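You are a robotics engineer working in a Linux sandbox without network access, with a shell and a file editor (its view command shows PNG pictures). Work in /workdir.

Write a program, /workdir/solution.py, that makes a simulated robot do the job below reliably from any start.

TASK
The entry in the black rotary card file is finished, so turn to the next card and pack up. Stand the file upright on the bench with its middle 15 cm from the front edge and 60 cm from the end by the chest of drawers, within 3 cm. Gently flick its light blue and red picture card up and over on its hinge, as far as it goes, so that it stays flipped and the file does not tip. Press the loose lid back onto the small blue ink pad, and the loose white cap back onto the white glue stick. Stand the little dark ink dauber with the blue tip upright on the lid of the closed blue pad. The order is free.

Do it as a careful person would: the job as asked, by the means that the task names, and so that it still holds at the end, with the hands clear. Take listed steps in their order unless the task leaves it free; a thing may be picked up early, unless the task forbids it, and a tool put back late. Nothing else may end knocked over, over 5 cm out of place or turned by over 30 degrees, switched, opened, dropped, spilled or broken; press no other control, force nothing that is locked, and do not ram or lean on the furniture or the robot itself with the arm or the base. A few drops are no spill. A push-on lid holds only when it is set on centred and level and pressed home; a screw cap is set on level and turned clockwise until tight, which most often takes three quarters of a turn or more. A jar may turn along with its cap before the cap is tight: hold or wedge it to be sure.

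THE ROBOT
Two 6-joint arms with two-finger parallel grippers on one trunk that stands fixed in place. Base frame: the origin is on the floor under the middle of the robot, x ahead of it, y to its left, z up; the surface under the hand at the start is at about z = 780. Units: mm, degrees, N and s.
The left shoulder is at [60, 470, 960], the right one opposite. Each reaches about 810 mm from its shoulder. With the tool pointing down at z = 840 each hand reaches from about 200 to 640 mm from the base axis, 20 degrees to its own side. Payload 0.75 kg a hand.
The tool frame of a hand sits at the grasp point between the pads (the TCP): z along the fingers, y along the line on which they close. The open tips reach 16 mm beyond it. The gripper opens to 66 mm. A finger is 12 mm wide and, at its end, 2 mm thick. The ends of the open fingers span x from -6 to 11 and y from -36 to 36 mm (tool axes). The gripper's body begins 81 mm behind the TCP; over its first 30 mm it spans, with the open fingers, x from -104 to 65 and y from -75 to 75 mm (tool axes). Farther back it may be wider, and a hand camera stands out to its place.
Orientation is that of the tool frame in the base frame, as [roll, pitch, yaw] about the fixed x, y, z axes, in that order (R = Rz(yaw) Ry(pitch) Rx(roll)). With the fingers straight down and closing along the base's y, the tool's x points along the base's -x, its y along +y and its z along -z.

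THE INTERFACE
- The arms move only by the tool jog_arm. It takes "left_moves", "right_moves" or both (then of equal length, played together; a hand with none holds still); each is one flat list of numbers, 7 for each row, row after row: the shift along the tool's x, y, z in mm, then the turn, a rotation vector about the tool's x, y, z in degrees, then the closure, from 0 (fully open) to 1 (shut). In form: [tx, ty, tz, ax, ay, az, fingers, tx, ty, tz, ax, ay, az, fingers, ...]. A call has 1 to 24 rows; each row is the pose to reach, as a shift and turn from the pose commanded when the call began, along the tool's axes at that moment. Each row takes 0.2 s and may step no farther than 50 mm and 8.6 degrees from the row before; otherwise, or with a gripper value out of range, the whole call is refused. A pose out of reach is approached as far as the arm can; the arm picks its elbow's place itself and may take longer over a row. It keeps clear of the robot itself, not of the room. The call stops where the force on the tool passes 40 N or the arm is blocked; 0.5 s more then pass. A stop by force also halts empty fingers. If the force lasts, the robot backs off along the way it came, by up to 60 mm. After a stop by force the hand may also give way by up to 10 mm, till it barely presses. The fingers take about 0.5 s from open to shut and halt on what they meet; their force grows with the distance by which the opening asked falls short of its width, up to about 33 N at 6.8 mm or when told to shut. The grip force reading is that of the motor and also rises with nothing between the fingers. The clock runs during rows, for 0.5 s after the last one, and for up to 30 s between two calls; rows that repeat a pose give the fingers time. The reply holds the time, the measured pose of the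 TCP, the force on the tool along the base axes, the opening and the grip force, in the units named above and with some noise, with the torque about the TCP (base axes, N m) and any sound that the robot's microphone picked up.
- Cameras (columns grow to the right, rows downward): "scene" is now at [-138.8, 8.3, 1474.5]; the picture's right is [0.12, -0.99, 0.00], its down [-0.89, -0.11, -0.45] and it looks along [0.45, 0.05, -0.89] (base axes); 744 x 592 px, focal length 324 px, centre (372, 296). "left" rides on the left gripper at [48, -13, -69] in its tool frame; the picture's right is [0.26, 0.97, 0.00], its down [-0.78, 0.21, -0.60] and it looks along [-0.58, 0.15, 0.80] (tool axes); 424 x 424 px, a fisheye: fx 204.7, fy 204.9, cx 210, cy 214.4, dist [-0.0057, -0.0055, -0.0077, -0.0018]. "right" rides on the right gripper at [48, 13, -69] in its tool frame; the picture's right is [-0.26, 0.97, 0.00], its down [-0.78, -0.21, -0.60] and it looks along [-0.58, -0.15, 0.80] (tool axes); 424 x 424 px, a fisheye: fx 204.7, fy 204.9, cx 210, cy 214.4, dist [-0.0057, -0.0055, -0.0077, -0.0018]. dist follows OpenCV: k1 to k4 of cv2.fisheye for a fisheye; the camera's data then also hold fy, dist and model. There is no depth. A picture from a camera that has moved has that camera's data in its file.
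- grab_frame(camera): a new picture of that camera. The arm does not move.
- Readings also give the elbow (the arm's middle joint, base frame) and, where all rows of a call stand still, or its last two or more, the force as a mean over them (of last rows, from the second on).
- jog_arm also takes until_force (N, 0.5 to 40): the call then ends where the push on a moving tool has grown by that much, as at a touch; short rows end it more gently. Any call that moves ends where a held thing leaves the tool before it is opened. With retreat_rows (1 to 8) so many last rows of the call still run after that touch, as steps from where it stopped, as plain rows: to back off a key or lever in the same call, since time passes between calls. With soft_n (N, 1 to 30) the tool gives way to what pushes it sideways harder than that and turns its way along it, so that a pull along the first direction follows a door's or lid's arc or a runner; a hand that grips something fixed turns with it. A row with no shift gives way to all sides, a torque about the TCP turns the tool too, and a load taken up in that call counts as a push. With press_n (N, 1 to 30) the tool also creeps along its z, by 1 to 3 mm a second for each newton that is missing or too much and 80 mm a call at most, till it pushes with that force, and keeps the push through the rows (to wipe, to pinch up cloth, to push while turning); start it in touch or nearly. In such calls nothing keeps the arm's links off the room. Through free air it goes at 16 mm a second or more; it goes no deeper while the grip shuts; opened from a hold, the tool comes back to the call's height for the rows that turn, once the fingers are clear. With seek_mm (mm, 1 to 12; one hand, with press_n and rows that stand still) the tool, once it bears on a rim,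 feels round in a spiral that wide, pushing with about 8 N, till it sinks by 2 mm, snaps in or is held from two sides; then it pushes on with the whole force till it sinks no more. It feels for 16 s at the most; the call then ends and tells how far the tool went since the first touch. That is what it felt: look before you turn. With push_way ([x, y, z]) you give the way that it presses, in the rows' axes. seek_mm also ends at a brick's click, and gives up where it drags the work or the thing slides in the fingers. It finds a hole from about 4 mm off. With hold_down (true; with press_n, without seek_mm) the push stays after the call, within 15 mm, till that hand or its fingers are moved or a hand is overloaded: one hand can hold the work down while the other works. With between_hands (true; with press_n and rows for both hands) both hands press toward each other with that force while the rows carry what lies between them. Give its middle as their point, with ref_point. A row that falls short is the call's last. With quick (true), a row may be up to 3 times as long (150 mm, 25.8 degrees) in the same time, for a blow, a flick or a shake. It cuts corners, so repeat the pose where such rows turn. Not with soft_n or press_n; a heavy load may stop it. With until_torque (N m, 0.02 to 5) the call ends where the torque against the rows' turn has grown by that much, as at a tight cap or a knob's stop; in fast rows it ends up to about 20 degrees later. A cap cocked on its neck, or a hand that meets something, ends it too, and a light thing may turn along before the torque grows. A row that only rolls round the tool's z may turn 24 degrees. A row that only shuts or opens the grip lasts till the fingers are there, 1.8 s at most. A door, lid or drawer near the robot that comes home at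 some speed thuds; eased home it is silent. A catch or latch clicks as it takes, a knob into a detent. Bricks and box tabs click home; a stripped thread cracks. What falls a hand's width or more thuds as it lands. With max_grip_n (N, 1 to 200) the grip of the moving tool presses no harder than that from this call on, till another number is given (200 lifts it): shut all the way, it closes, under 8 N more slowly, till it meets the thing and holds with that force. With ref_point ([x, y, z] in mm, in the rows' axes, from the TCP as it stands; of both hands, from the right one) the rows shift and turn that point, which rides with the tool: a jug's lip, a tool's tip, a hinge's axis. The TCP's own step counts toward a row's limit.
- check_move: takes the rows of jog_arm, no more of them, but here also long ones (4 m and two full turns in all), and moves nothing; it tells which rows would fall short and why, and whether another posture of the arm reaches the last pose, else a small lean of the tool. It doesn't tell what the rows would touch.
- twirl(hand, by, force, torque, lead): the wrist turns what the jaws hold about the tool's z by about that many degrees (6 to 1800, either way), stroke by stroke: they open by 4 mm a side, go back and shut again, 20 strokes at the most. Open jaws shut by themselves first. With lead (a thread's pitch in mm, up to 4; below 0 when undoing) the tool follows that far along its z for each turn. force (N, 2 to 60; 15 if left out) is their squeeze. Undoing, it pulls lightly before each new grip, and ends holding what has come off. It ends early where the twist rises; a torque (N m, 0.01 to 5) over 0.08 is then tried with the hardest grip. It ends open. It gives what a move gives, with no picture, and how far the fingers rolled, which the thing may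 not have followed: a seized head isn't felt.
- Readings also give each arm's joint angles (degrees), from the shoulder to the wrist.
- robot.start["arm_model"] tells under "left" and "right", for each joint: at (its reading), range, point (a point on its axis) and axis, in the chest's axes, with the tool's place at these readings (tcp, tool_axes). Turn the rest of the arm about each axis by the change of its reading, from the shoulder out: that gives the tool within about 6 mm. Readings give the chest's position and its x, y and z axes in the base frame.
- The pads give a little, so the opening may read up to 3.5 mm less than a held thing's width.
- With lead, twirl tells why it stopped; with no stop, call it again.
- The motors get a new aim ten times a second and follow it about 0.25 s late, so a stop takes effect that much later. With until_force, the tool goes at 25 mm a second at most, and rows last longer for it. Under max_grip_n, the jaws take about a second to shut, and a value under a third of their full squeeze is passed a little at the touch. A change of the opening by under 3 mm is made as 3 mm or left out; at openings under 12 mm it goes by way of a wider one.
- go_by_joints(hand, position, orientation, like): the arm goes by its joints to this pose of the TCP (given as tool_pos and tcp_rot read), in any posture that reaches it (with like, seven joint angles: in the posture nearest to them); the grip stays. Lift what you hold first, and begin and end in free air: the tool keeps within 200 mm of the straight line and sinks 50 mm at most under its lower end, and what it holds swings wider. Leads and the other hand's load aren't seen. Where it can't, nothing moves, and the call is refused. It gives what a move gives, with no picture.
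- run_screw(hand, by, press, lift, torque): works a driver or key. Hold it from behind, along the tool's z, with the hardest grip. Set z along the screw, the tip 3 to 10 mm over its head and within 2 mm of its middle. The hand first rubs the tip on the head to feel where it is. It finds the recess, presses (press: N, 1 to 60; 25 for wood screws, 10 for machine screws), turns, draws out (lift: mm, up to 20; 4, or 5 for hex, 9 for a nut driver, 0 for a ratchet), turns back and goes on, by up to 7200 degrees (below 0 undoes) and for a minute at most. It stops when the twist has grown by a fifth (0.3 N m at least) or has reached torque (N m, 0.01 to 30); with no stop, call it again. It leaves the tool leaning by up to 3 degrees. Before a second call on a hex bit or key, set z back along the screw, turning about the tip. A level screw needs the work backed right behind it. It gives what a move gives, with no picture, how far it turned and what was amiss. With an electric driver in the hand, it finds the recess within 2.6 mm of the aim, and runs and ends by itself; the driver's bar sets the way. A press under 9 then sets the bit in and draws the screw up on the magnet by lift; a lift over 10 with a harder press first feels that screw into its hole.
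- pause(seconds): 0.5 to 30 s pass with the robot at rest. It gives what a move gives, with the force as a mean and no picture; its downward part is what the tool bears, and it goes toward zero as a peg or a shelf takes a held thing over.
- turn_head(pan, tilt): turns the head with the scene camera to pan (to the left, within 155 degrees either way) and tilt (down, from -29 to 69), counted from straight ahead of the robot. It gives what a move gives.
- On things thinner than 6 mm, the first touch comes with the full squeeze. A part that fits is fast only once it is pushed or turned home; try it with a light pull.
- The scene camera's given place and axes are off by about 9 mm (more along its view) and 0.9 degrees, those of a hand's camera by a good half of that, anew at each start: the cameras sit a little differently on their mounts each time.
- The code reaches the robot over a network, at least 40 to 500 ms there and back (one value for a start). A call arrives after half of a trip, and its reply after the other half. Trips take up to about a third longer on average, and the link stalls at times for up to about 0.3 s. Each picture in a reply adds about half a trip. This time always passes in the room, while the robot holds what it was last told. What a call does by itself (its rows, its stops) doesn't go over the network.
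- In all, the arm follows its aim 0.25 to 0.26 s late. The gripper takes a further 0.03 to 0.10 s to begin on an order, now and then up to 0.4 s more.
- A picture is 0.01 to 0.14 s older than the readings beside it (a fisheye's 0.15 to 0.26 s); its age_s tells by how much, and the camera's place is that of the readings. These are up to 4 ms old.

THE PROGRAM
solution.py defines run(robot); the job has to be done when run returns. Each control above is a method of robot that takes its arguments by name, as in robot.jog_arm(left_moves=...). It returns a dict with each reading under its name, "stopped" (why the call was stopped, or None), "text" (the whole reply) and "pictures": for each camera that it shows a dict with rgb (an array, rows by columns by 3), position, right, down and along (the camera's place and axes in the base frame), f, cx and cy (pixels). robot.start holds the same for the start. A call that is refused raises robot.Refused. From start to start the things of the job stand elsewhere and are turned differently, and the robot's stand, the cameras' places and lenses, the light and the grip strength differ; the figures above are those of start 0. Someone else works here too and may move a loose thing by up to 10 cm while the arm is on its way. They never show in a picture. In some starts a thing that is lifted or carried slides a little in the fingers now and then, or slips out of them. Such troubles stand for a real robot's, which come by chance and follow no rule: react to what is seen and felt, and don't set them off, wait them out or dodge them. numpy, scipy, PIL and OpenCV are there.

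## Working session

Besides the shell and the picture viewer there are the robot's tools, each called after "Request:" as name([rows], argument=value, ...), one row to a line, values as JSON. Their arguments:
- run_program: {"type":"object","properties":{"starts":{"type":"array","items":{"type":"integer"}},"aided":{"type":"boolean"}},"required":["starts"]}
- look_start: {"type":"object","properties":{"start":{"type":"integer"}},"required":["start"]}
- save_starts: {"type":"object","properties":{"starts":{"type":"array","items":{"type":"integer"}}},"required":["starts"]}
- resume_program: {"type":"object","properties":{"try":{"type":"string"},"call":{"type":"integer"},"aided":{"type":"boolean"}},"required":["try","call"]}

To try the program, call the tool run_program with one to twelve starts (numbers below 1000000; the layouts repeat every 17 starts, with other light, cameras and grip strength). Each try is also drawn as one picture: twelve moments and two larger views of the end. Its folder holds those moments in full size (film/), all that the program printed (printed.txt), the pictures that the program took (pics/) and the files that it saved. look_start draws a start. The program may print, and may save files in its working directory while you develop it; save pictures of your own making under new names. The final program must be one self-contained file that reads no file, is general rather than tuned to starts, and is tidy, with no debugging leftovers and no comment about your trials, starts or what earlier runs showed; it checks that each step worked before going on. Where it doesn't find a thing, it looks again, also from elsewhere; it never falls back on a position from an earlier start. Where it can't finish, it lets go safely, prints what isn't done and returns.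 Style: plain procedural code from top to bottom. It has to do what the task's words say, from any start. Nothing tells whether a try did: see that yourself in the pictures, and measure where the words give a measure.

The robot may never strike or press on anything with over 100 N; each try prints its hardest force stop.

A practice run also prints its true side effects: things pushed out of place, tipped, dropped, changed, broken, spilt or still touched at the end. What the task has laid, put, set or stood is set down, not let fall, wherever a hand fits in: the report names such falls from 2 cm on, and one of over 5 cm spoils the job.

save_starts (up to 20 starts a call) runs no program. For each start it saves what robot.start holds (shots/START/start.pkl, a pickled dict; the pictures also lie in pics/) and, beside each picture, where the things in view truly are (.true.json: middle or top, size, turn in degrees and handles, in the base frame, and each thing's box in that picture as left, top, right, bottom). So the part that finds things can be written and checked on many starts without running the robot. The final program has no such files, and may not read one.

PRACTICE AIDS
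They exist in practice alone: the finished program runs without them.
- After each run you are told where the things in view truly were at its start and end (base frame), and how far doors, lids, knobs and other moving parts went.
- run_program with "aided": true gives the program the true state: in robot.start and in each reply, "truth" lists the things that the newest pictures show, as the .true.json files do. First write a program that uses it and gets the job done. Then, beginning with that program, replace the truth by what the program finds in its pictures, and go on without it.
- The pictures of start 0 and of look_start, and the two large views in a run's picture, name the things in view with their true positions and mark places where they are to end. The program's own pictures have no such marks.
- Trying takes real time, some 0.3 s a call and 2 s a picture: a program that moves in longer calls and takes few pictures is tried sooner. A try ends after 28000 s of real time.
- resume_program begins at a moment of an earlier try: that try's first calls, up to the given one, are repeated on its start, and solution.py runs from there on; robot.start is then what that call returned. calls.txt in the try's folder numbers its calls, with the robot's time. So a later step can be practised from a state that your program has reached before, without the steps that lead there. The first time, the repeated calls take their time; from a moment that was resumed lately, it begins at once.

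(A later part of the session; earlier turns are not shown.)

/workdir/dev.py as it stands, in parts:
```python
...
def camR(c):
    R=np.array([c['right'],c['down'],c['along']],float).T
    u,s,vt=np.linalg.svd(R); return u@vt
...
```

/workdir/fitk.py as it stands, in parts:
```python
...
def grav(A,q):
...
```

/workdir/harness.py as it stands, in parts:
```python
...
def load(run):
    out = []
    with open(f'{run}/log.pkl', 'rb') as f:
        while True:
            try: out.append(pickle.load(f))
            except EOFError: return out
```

View /workdir/v/a.png

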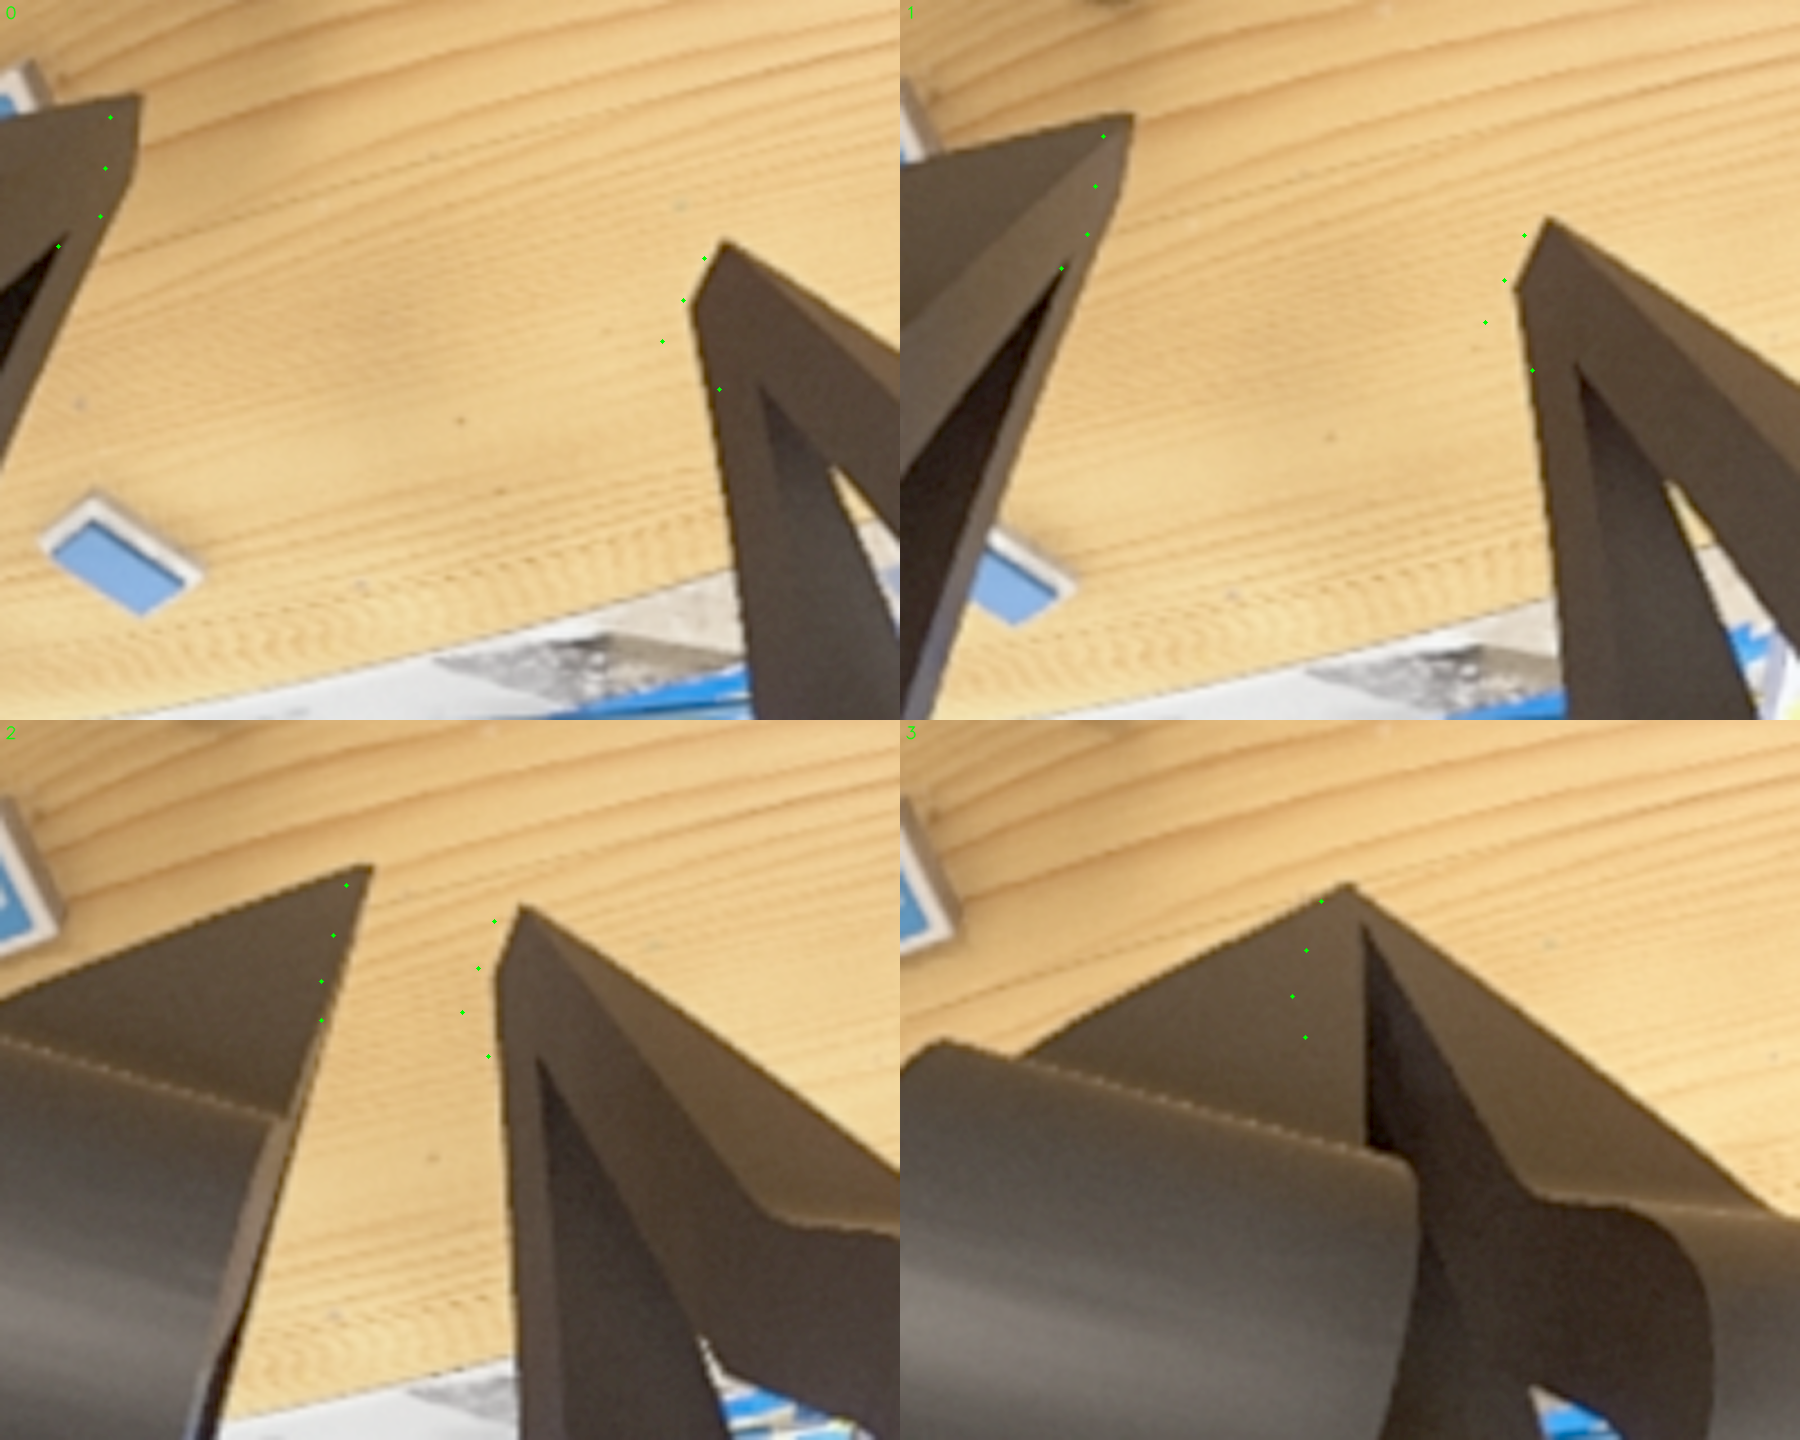

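```bash
cd /workdir; cat > t2.py <<'EOF'
from dev import *; from harness import load; from kin import *; from fitk import grav
for run in ('runs/004_start20','runs/004_start23','runs/004_start25','runs/004_start32'):
  L=load(run); st=L[0][2]
  for h in ('left','right'):
    o=[]; A=Arm(st,h); D=[]
    p=np.array(st[h+'_tool_pos']); R=np.diag([-1.,1,-1]); qp=np.array(st[h+'_joint angles'])[J]
    for i,(n,kw,r) in enumerate(L):
        if 'clock' in r: last=r
        if h in r.get('pictures',{}) and i>0:
            c=r['pictures'][h]; t=np.array(last[h+'_tool_pos']); Rt=Rot.from_euler('xyz',last[h+'_tcp_rot'],degrees=True).as_matrix()
            o.append(np.r_[Rt.T@(c['position']-t),Rot.from_matrix(Rt.T@camR(c)).as_euler('xyz',degrees=True)])
        if n=='jog_arm' and h+'_moves' in kw:
            m=np.array(kw[h+'_moves']).reshape(-1,7); pp=p+R@m[-3 if len(m)>2 else 0][:3]; Rp=R@rv(np.radians(m[-3 if len(m)>2 else 0][3:6])); m=m[-1]
            p=p+R@m[:3]; R=R@rv(np.radians(m[3:6]))
            q=np.array(r[h+'_joint angles'])[J]; pm=np.array(r[h+'_tool_pos']); Rm=Rot.from_euler('xyz',r[h+'_tcp_rot'],degrees=True).as_matrix()
            qm=A.ik(pm,Rm,q); qc=A.ik(p,R,q); dq=qc-A.ik(pp,Rp,q)
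            if np.abs(dq).max()>0.1: D.append(np.r_[qc-qm,dq,grav(A,q)])
    o=np.array(o); print(run,h,o.mean(0),o.std(0))
    D=np.array(D)
    for j in range(6):
        k=np.abs(D[:,6+j])>0.7
        X=np.c_[np.sign(D[k,6+j]),D[k,12+j],np.ones(k.sum())]
        if k.sum()>5:
            x=np.linalg.lstsq(X,D[k,j],rcond=1e-3)[0]; print('    j',j+1,k.sum(),'band,grav,const',x,'res',np.std(D[k,j]-X@x).round(2),'tau',D[:,12+j].min().round(2),D[:,12+j].max().round(2), 'pos',np.percentile(D[k&(D[:,6+j]>0),j],[10,50,90]),'neg',np.percentile(D[k&(D[:,6+j]<0),j],[10,50,90]))
EOF
python3 t2.py
```

```text
runs/004_start20 left [ 47.93 -12.71 -69.14 -36.65  -0.03  75.21] [0.22 0.24 0.16 0.05 0.05 0.05]
    j 1 22 band,grav,const [0.18 0.   0.09] res 0.12 tau 0.0 0.0 pos [0.1  0.27 0.4 ] neg [-0.25 -0.05  0.04]
    j 2 31 band,grav,const [ 0.99 -0.14  0.15] res 0.19 tau 1.87 6.76 pos [0.19 0.37 0.6 ] neg [-1.73 -1.32 -1.06]
    j 3 29 band,grav,const [ 0.57  0.18 -0.47] res 0.25 tau 2.31 2.86 pos [0.3  0.61 0.85] neg [-0.91 -0.58 -0.16]
    j 4 16 band,grav,const [ 0.24  2.12 -0.35] res 0.26 tau -0.03 0.03 pos [-0.35 -0.17  0.2 ] neg [-0.93 -0.57 -0.25]
    j 5 31 band,grav,const [ 0.23 -1.2  -0.53] res 0.18 tau -0.04 0.22 pos [-0.58 -0.38  0.03] neg [-1.07 -0.91 -0.67]
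    j 6 33 band,grav,const [ 0.34 -0.09  0.23] res 0.24 tau -0.01 0.01 pos [0.31 0.56 0.85] neg [-0.45 -0.14  0.12]
runs/004_start20 right [ 47.75  13.33 -69.31 -36.65  -0.02 104.87] [0.76 0.41 0.2  0.04 0.05 0.05]
    j 1 30 band,grav,const [0.13 0.   0.13] res 0.15 tau 0.0 0.0 pos [0.08 0.27 0.41] neg [-0.15 -0.01  0.2 ]
    j 2 28 band,grav,const [ 0.96 -0.18  0.43] res 0.25 tau 1.86 7.04 pos [0.03 0.33 0.78] neg [-1.89 -1.45 -0.78]
    j 3 32 band,grav,const [ 0.24 -0.67  2.32] res 0.43 tau 2.57 2.95 pos [0.43 0.67 1.1 ] neg [-0.47  0.36  0.77]
    j 4 12 band,grav,const [ 0.29  4.33 -0.32] res 0.25 tau -0.03 0.06 pos [-0.2  -0.08  0.1 ] neg [-1.06 -0.47 -0.27]
    j 5 30 band,grav,const [ 0.28  1.23 -1.09] res 0.29 tau -0.04 0.23 pos [-1.22 -0.85 -0.33] neg [-1.35 -1.24 -0.95]
    j 6 34 band,grav,const [  0.22 -22.36   0.21] res 0.25 tau -0.01 0.01 pos [0.18 0.36 0.8 ] neg [-0.26 -0.07  0.27]
runs/004_start23 left [ 47.78 -12.7  -69.2  -36.59   0.02  75.16] [0.22 0.28 0.18 0.07 0.08 0.08]
    j 1 22 band,grav,const [0.15 0.   0.04] res 0.11 tau 0.0 0.0 pos [0.1  0.21 0.27] neg [-0.29 -0.11  0.07]
    j 2 31 band,grav,const [ 0.95 -0.22  0.6 ] res 0.2 tau 1.86 6.8 pos [0.08 0.39 0.74] neg [-1.51 -1.18 -0.87]
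    j 3 28 band,grav,const [ 0.56  1.47 -3.32] res 0.21 tau 2.34 2.86 pos [0.75 0.98 1.16] neg [-0.33  0.03  0.48]
    j 4 16 band,grav,const [ 0.16 -5.34 -0.37] res 0.21 tau -0.03 0.03 pos [-0.42 -0.15 -0.02] neg [-0.85 -0.44 -0.33]
    j 5 31 band,grav,const [ 0.14 -1.97 -1.05] res 0.2 tau -0.04 0.22 pos [-1.19 -0.91 -0.68] neg [-1.83 -1.36 -1.08]
    j 6 33 band,grav,const [ 0.2  29.95  0.2 ] res 0.22 tau -0.01 0.01 pos [0.17 0.33 0.73] neg [-0.25 -0.03  0.16]
runs/004_start23 right [ 48.4   12.71 -69.51 -36.59   0.01 104.82] [0.39 0.71 0.23 0.06 0.06 0.06]
    j 1 30 band,grav,const [0.17 0.   0.02] res 0.09 tau 0.0 0.0 pos [0.09 0.22 0.31] neg [-0.25 -0.15 -0.07]
    j 2 28 band,grav,const [ 1.   -0.27  0.67] res 0.24 tau 1.84 7.06 pos [-0.29  0.09  0.39] neg [-2.17 -1.74 -0.75]
    j 3 31 band,grav,const [ 0.27  0.47 -0.69] res 0.38 tau 2.57 2.95 pos [0.55 0.91 1.28] neg [-0.11  0.28  0.85]
    j 4 12 band,grav,const [ 0.23  3.97 -0.16] res 0.18 tau -0.03 0.06 pos [-0.07  0.04  0.15] neg [-0.67 -0.38 -0.05]
    j 5 30 band,grav,const [ 0.3   0.97 -1.1 ] res 0.27 tau -0.04 0.23 pos [-1.04 -0.87 -0.35] neg [-1.6  -1.2  -1.05]
    j 6 34 band,grav,const [  0.23 -10.88   0.08] res 0.22 tau -0.01 0.01 pos [0.06 0.32 0.56] neg [-0.37 -0.16  0.14]
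runs/004_start25 left [ 47.75 -12.58 -69.19 -36.6   -0.02  75.14] [0.25 0.29 0.19 0.05 0.05 0.04]
    j 1 22 band,grav,const [0.11 0.   0.09] res 0.22 tau 0.0 0.0 pos [0.03 0.2  0.44] neg [-0.25 -0.02  0.17]
    j 2 31 band,grav,const [ 0.91 -0.16  0.34] res 0.24 tau 1.85 6.78 pos [0.15 0.39 0.66] neg [-1.53 -1.16 -0.86]
    j 3 29 band,grav,const [ 0.49  1.22 -3.02] res 0.28 tau 2.33 2.86 pos [0.19 0.56 0.97] neg [-0.61 -0.28  0.1 ]
    j 4 16 band,grav,const [ 0.21  0.34 -0.16] res 0.27 tau -0.03 0.03 pos [-0.24  0.01  0.34] neg [-0.59 -0.39 -0.  ]
    j 5 30 band,grav,const [ 0.16 -1.57 -0.85] res 0.2 tau -0.04 0.22 pos [-1.03 -0.72 -0.41] neg [-1.41 -1.23 -0.9 ]
    j 6 33 band,grav,const [ 0.25 16.77  0.12] res 0.3 tau -0.01 0.01 pos [0.13 0.36 0.73] neg [-0.42 -0.12  0.21]
runs/004_start25 right [ 46.99  12.55 -69.19 -36.62  -0.01 104.83] [0.51 0.8  0.27 0.03 0.04 0.03]
    j 1 30 band,grav,const [0.16 0.   0.02] res 0.14 tau 0.0 0.0 pos [0.06 0.15 0.35] neg [-0.3  -0.13 -0.01]
    j 2 28 band,grav,const [ 1.14 -0.26  0.79] res 0.36 tau 1.85 7.06 pos [-0.15  0.58  0.92] neg [-2.26 -1.49 -0.82]
    j 3 32 band,grav,const [ 0.44  0.28 -0.53] res 0.51 tau 2.57 2.95 pos [0.15 0.72 1.2 ] neg [-0.94 -0.15  0.39]
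    j 4 12 band,grav,const [ 0.22  3.6  -0.36] res 0.3 tau -0.03 0.06 pos [-0.38 -0.17  0.07] neg [-0.97 -0.46 -0.26]
    j 5 30 band,grav,const [ 0.35 -0.47 -0.62] res 0.32 tau -0.04 0.23 pos [-0.58 -0.28  0.17] neg [-1.37 -1.02 -0.65]
    j 6 34 band,grav,const [  0.19 -16.42   0.22] res 0.24 tau -0.01 0.01 pos [0.13 0.35 0.66] neg [-0.23  0.03  0.3 ]
runs/004_start32 left [ 47.78 -12.7  -69.17 -36.6    0.    75.16] [0.25 0.22 0.14 0.05 0.06 0.06]
    j 1 22 band,grav,const [ 0.19  0.   -0.  ] res 0.13 tau 0.0 0.0 pos [0.09 0.17 0.26] neg [-0.43 -0.18 -0.05]
    j 2 31 band,grav,const [ 0.96 -0.16  0.37] res 0.24 tau 1.89 6.77 pos [0.07 0.56 0.83] neg [-1.48 -1.25 -0.81]
    j 3 28 band,grav,const [ 0.6   1.44 -3.25] res 0.27 tau 2.34 2.86 pos [0.69 0.91 1.31] neg [-0.33  0.03  0.43]
    j 4 16 band,grav,const [ 0.24  1.78 -0.15] res 0.29 tau -0.03 0.03 pos [-0.16 -0.06  0.46] neg [-0.63 -0.31 -0.2 ]
    j 5 31 band,grav,const [ 0.25 -1.56 -1.14] res 0.25 tau -0.04 0.22 pos [-1.26 -0.92 -0.65] neg [-1.79 -1.54 -1.26]
    j 6 33 band,grav,const [0.3  5.08 0.12] res 0.33 tau -0.01 0.01 pos [0.15 0.34 0.6 ] neg [-0.36 -0.1   0.06]
runs/004_start32 right [ 47.56  11.98 -69.42 -36.59  -0.   104.85] [0.81 0.38 0.19 0.05 0.05 0.05]
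    j 1 30 band,grav,const [0.21 0.   0.01] res 0.16 tau 0.0 0.0 pos [0.08 0.14 0.4 ] neg [-0.38 -0.21 -0.06]
    j 2 28 band,grav,const [ 1.15 -0.22  0.47] res 0.15 tau 1.86 7.08 pos [0.03 0.39 0.58] neg [-2.06 -1.86 -1.13]
    j 3 31 band,grav,const [ 0.33  0.16 -0.1 ] res 0.27 tau 2.56 2.94 pos [0.45 0.65 0.81] neg [-0.39  0.01  0.34]
    j 4 12 band,grav,const [ 0.33  4.99 -0.17] res 0.32 tau -0.03 0.06 pos [0.   0.1  0.26] neg [-0.96 -0.35 -0.12]
    j 5 30 band,grav,const [ 0.26 -0.45 -0.69] res 0.2 tau -0.04 0.22 pos [-0.7  -0.48 -0.09] neg [-1.16 -1.   -0.86]
    j 6 34 band,grav,const [  0.26 -28.35   0.13] res 0.28 tau -0.01 0.01 pos [0.16 0.35 0.5 ] neg [-0.4  -0.15  0.19]
```

```bash
cd /workdir; ls; echo; cat xl.py; echo ------; cat harness.py; echo ------; cat kin.py; echo ------; cat dev.py
```

```text
__pycache__
dev.py
fitk.py
harness.py
kin.py
mont.py
pics
runs
sfm.py
shots
solution.py
start0
t1.py
t2.py
v
xl.py
zoom.py

import numpy as np, time
from scipy.spatial.transform import Rotation as Rot
np.set_printoptions(precision=1, suppress=True, linewidth=170)
S = {}
def init(robot):
    S['robot'] = robot; S['r'] = robot.start
    S['c'] = {h: pose(h) for h in ('left','right')}
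    S['g'] = {h: 0 for h in ('left','right')}
    S['T'] = {t['name']: t for t in robot.start.get('truth',[])}
def upd(r):
    if 'clock' in r: S['r']=r
    for t in r.get('truth',[]): S['T'][t['name']]=t
def pose(h):
    r = S['r']
    return np.array(r[h+'_tool_pos'], float), Rot.from_euler('xyz', r[h+'_tcp_rot'], degrees=True).as_matrix()
def down(yaw=0, tilt=0):
    "tilt>0: fingers lean along the yaw direction, away from the camera"
    return (Rot.from_euler('z', yaw, degrees=True) * Rot.from_euler('y', 180 - tilt, degrees=True)).as_matrix()
def move(h, p, R=None, g=None, step=35, hold=0, **kw):
    p0, R0 = S['c'][h]
    R = R0 if R is None else R
    g = S['g'][h] if g is None else g
    p=np.array(p, float)
    d = R0.T @ (p - p0)
    w = Rot.from_matrix(R0.T @ R).as_rotvec(degrees=True)
    n = int(max(1, np.ceil(np.linalg.norm(d)/step), np.ceil(np.linalg.norm(w)/8)))
    if n+hold>24:
        move(h,(p0+p)/2,R0@Rot.from_rotvec(w/2,degrees=True).as_matrix(),g,step,**kw); return move(h,p,R,g,step,hold,**kw)
    rows = []
    for i in list(range(1, n+1))+[n]*hold:
        rows += list(d*i/n) + list(w*i/n) + [g]
    t=time.time()
    r=S['robot'].jog_arm(**{h+'_moves': [float(x) for x in rows]}, **kw); upd(r)
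    S['c'][h]=(p,R); S['g'][h]=g
    p1,R1=pose(h)
    extra=[l for l in r['text'].split('\n') if not l.startswith(('left_','right_','chest','head','clock','left joints allow','right joints allow'))]
    print(S['robot'].n,h, 'to', p, 'err', p1-p, Rot.from_matrix(R1@R.T).as_rotvec(degrees=True), r['stopped'], round(time.time()-t,1), r['clock'], 'F',r[h+'_force'], 'q',r[h+'_joint angles'],'w',r[h+'_width'],r[h+'_grip_force'],extra)
    return r
def snap(c):
    r=S['robot'].grab_frame(camera=c); upd(r); return r
def unit(a): return np.array([np.cos(np.radians(a)),np.sin(np.radians(a)),0])
------
import pickle, time, numpy as np
class Log:
    def __init__(s, robot):
        s._r = robot; s.start = robot.start; s.Refused = robot.Refused
        s._f = open('log.pkl', 'wb'); s._put('start', {}, robot.start); s.n = 0
    def _put(s, name, kw, r):
        pickle.dump((name, kw, dict(r)), s._f); s._f.flush()
    def __getattr__(s, name):
        def call(**kw):
            r = getattr(s._r, name)(**kw); s.n += 1
            s._put(name, kw, r)
            return r
        return call
def load(run):
    out = []
    with open(f'{run}/log.pkl', 'rb') as f:
        while True:
            try: out.append(pickle.load(f))
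            except EOFError: return out
------
import numpy as np
from scipy.spatial.transform import Rotation as Rot
J=[0,1,3,4,5,6]
def rv(v): return Rot.from_rotvec(v).as_matrix()
class Arm:
    def __init__(s,start,h):
        m=start['arm_model'][h]; s.q0=np.array(m['at'])[J]; s.P=np.array(m['point'])[J]+start['chest position']; s.A=np.array(m['axis'])[J]
        s.A/=np.linalg.norm(s.A,axis=1)[:,None]
        s.p=np.array(m['tcp'])+start['chest position']; u,_,vt=np.linalg.svd(np.array(m['tool_axes']).T); s.R=u@vt; s.rng=np.array(m['range'])[J]
    def fk(s,q):
        R=np.eye(3); t=np.zeros(3); ax=[]; pt=[]
        for a,p,d in zip(s.A,s.P,np.radians(q-s.q0)):
            ax.append(R@a); pt.append(R@p+t); Q=rv(a*d); t=t+R@(p-Q@p); R=R@Q
        p=R@s.p+t; ax=np.array(ax); pt=np.array(pt)
        return p,R@s.R,np.vstack([np.cross(ax,p-pt).T*np.pi/180,ax.T])
    def ik(s,p,R,q):
        q=np.array(q,float)
        for i in range(30):
            p1,R1,Jm=s.fk(q); e=np.r_[p-p1,Rot.from_matrix(R@R1.T).as_rotvec(degrees=True)]
            if np.abs(e).max()<1e-3: break
            d=np.linalg.solve(Jm.T@Jm+1e-4*np.eye(6),Jm.T@e); q+=d*min(1,15/np.abs(d).max())
        return q
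------
import numpy as np, json, pickle, cv2, glob
from scipy.spatial.transform import Rotation as Rot
from scipy.optimize import least_squares
np.set_printoptions(precision=2, suppress=True, linewidth=170)
def camR(c):
    R=np.array([c['right'],c['down'],c['along']],float).T
    u,s,vt=np.linalg.svd(R); return u@vt
def proj(c,P,p=None,R=None):
    R=camR(c) if R is None else R; p=np.array(c['position']) if p is None else p
    q=(np.asarray(P,float)-p)@R
    if c.get('model')=='fisheye':
        r=np.hypot(q[...,0],q[...,1]); th=np.arctan2(r,q[...,2]); k=c['dist']; t2=th*th
        d=th*(1+t2*(k[0]+t2*(k[1]+t2*(k[2]+t2*k[3]))))/np.maximum(r,1e-9)
        return np.stack([c['cx']+c['f']*q[...,0]*d, c['cy']+c['fy']*q[...,1]*d],-1)
    return np.stack([c['cx']+c['f']*q[...,0]/q[...,2], c['cy']+c['f']*q[...,1]/q[...,2]],-1)
def corners(t):
    s=np.array(t['size'])/2
    g=np.array([[i,j,k] for i in(-1,1) for j in(-1,1) for k in(-1,1)])*s
    c=np.array(t['centre'],float); c[2]=np.mean(t['foot_top_z'])
    return Rot.from_euler('z',t['yaw'],degrees=True).apply(g)+c
def boxfit(c,things,verbose=False):
    H,W=(424,424) if c.get('model') else (592,744)
    th=[t for t in things if 'size' in t and 'centre' in t and 'box' in t and t.get('tilt',0)<2]
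    th=[t for t in th if t['box'][0]>1 and t['box'][1]>1 and t['box'][2]<W-2 and t['box'][3]<H-2]
    C=[corners(t) for t in th]; R0=camR(c); p0=np.array(c['position'])
    def res(x):
        R=Rot.from_rotvec(x[3:],degrees=True).as_matrix()@R0
        o=[]
        for t,k in zip(th,C):
            u=proj(c,k,p0+x[:3],R); o+=list(np.r_[u.min(0),u.max(0)]-t['box'])
        return np.r_[o,x[:3]/100]
    s=least_squares(res,np.zeros(6),loss='soft_l1',f_scale=0.7)
    if verbose:
        for i,t in enumerate(th): print('   ',t['name'],s.fun[4*i:4*i+4])
    return s.x,len(th),np.sqrt(np.mean(s.fun[:-3]**2)) if th else 0
```

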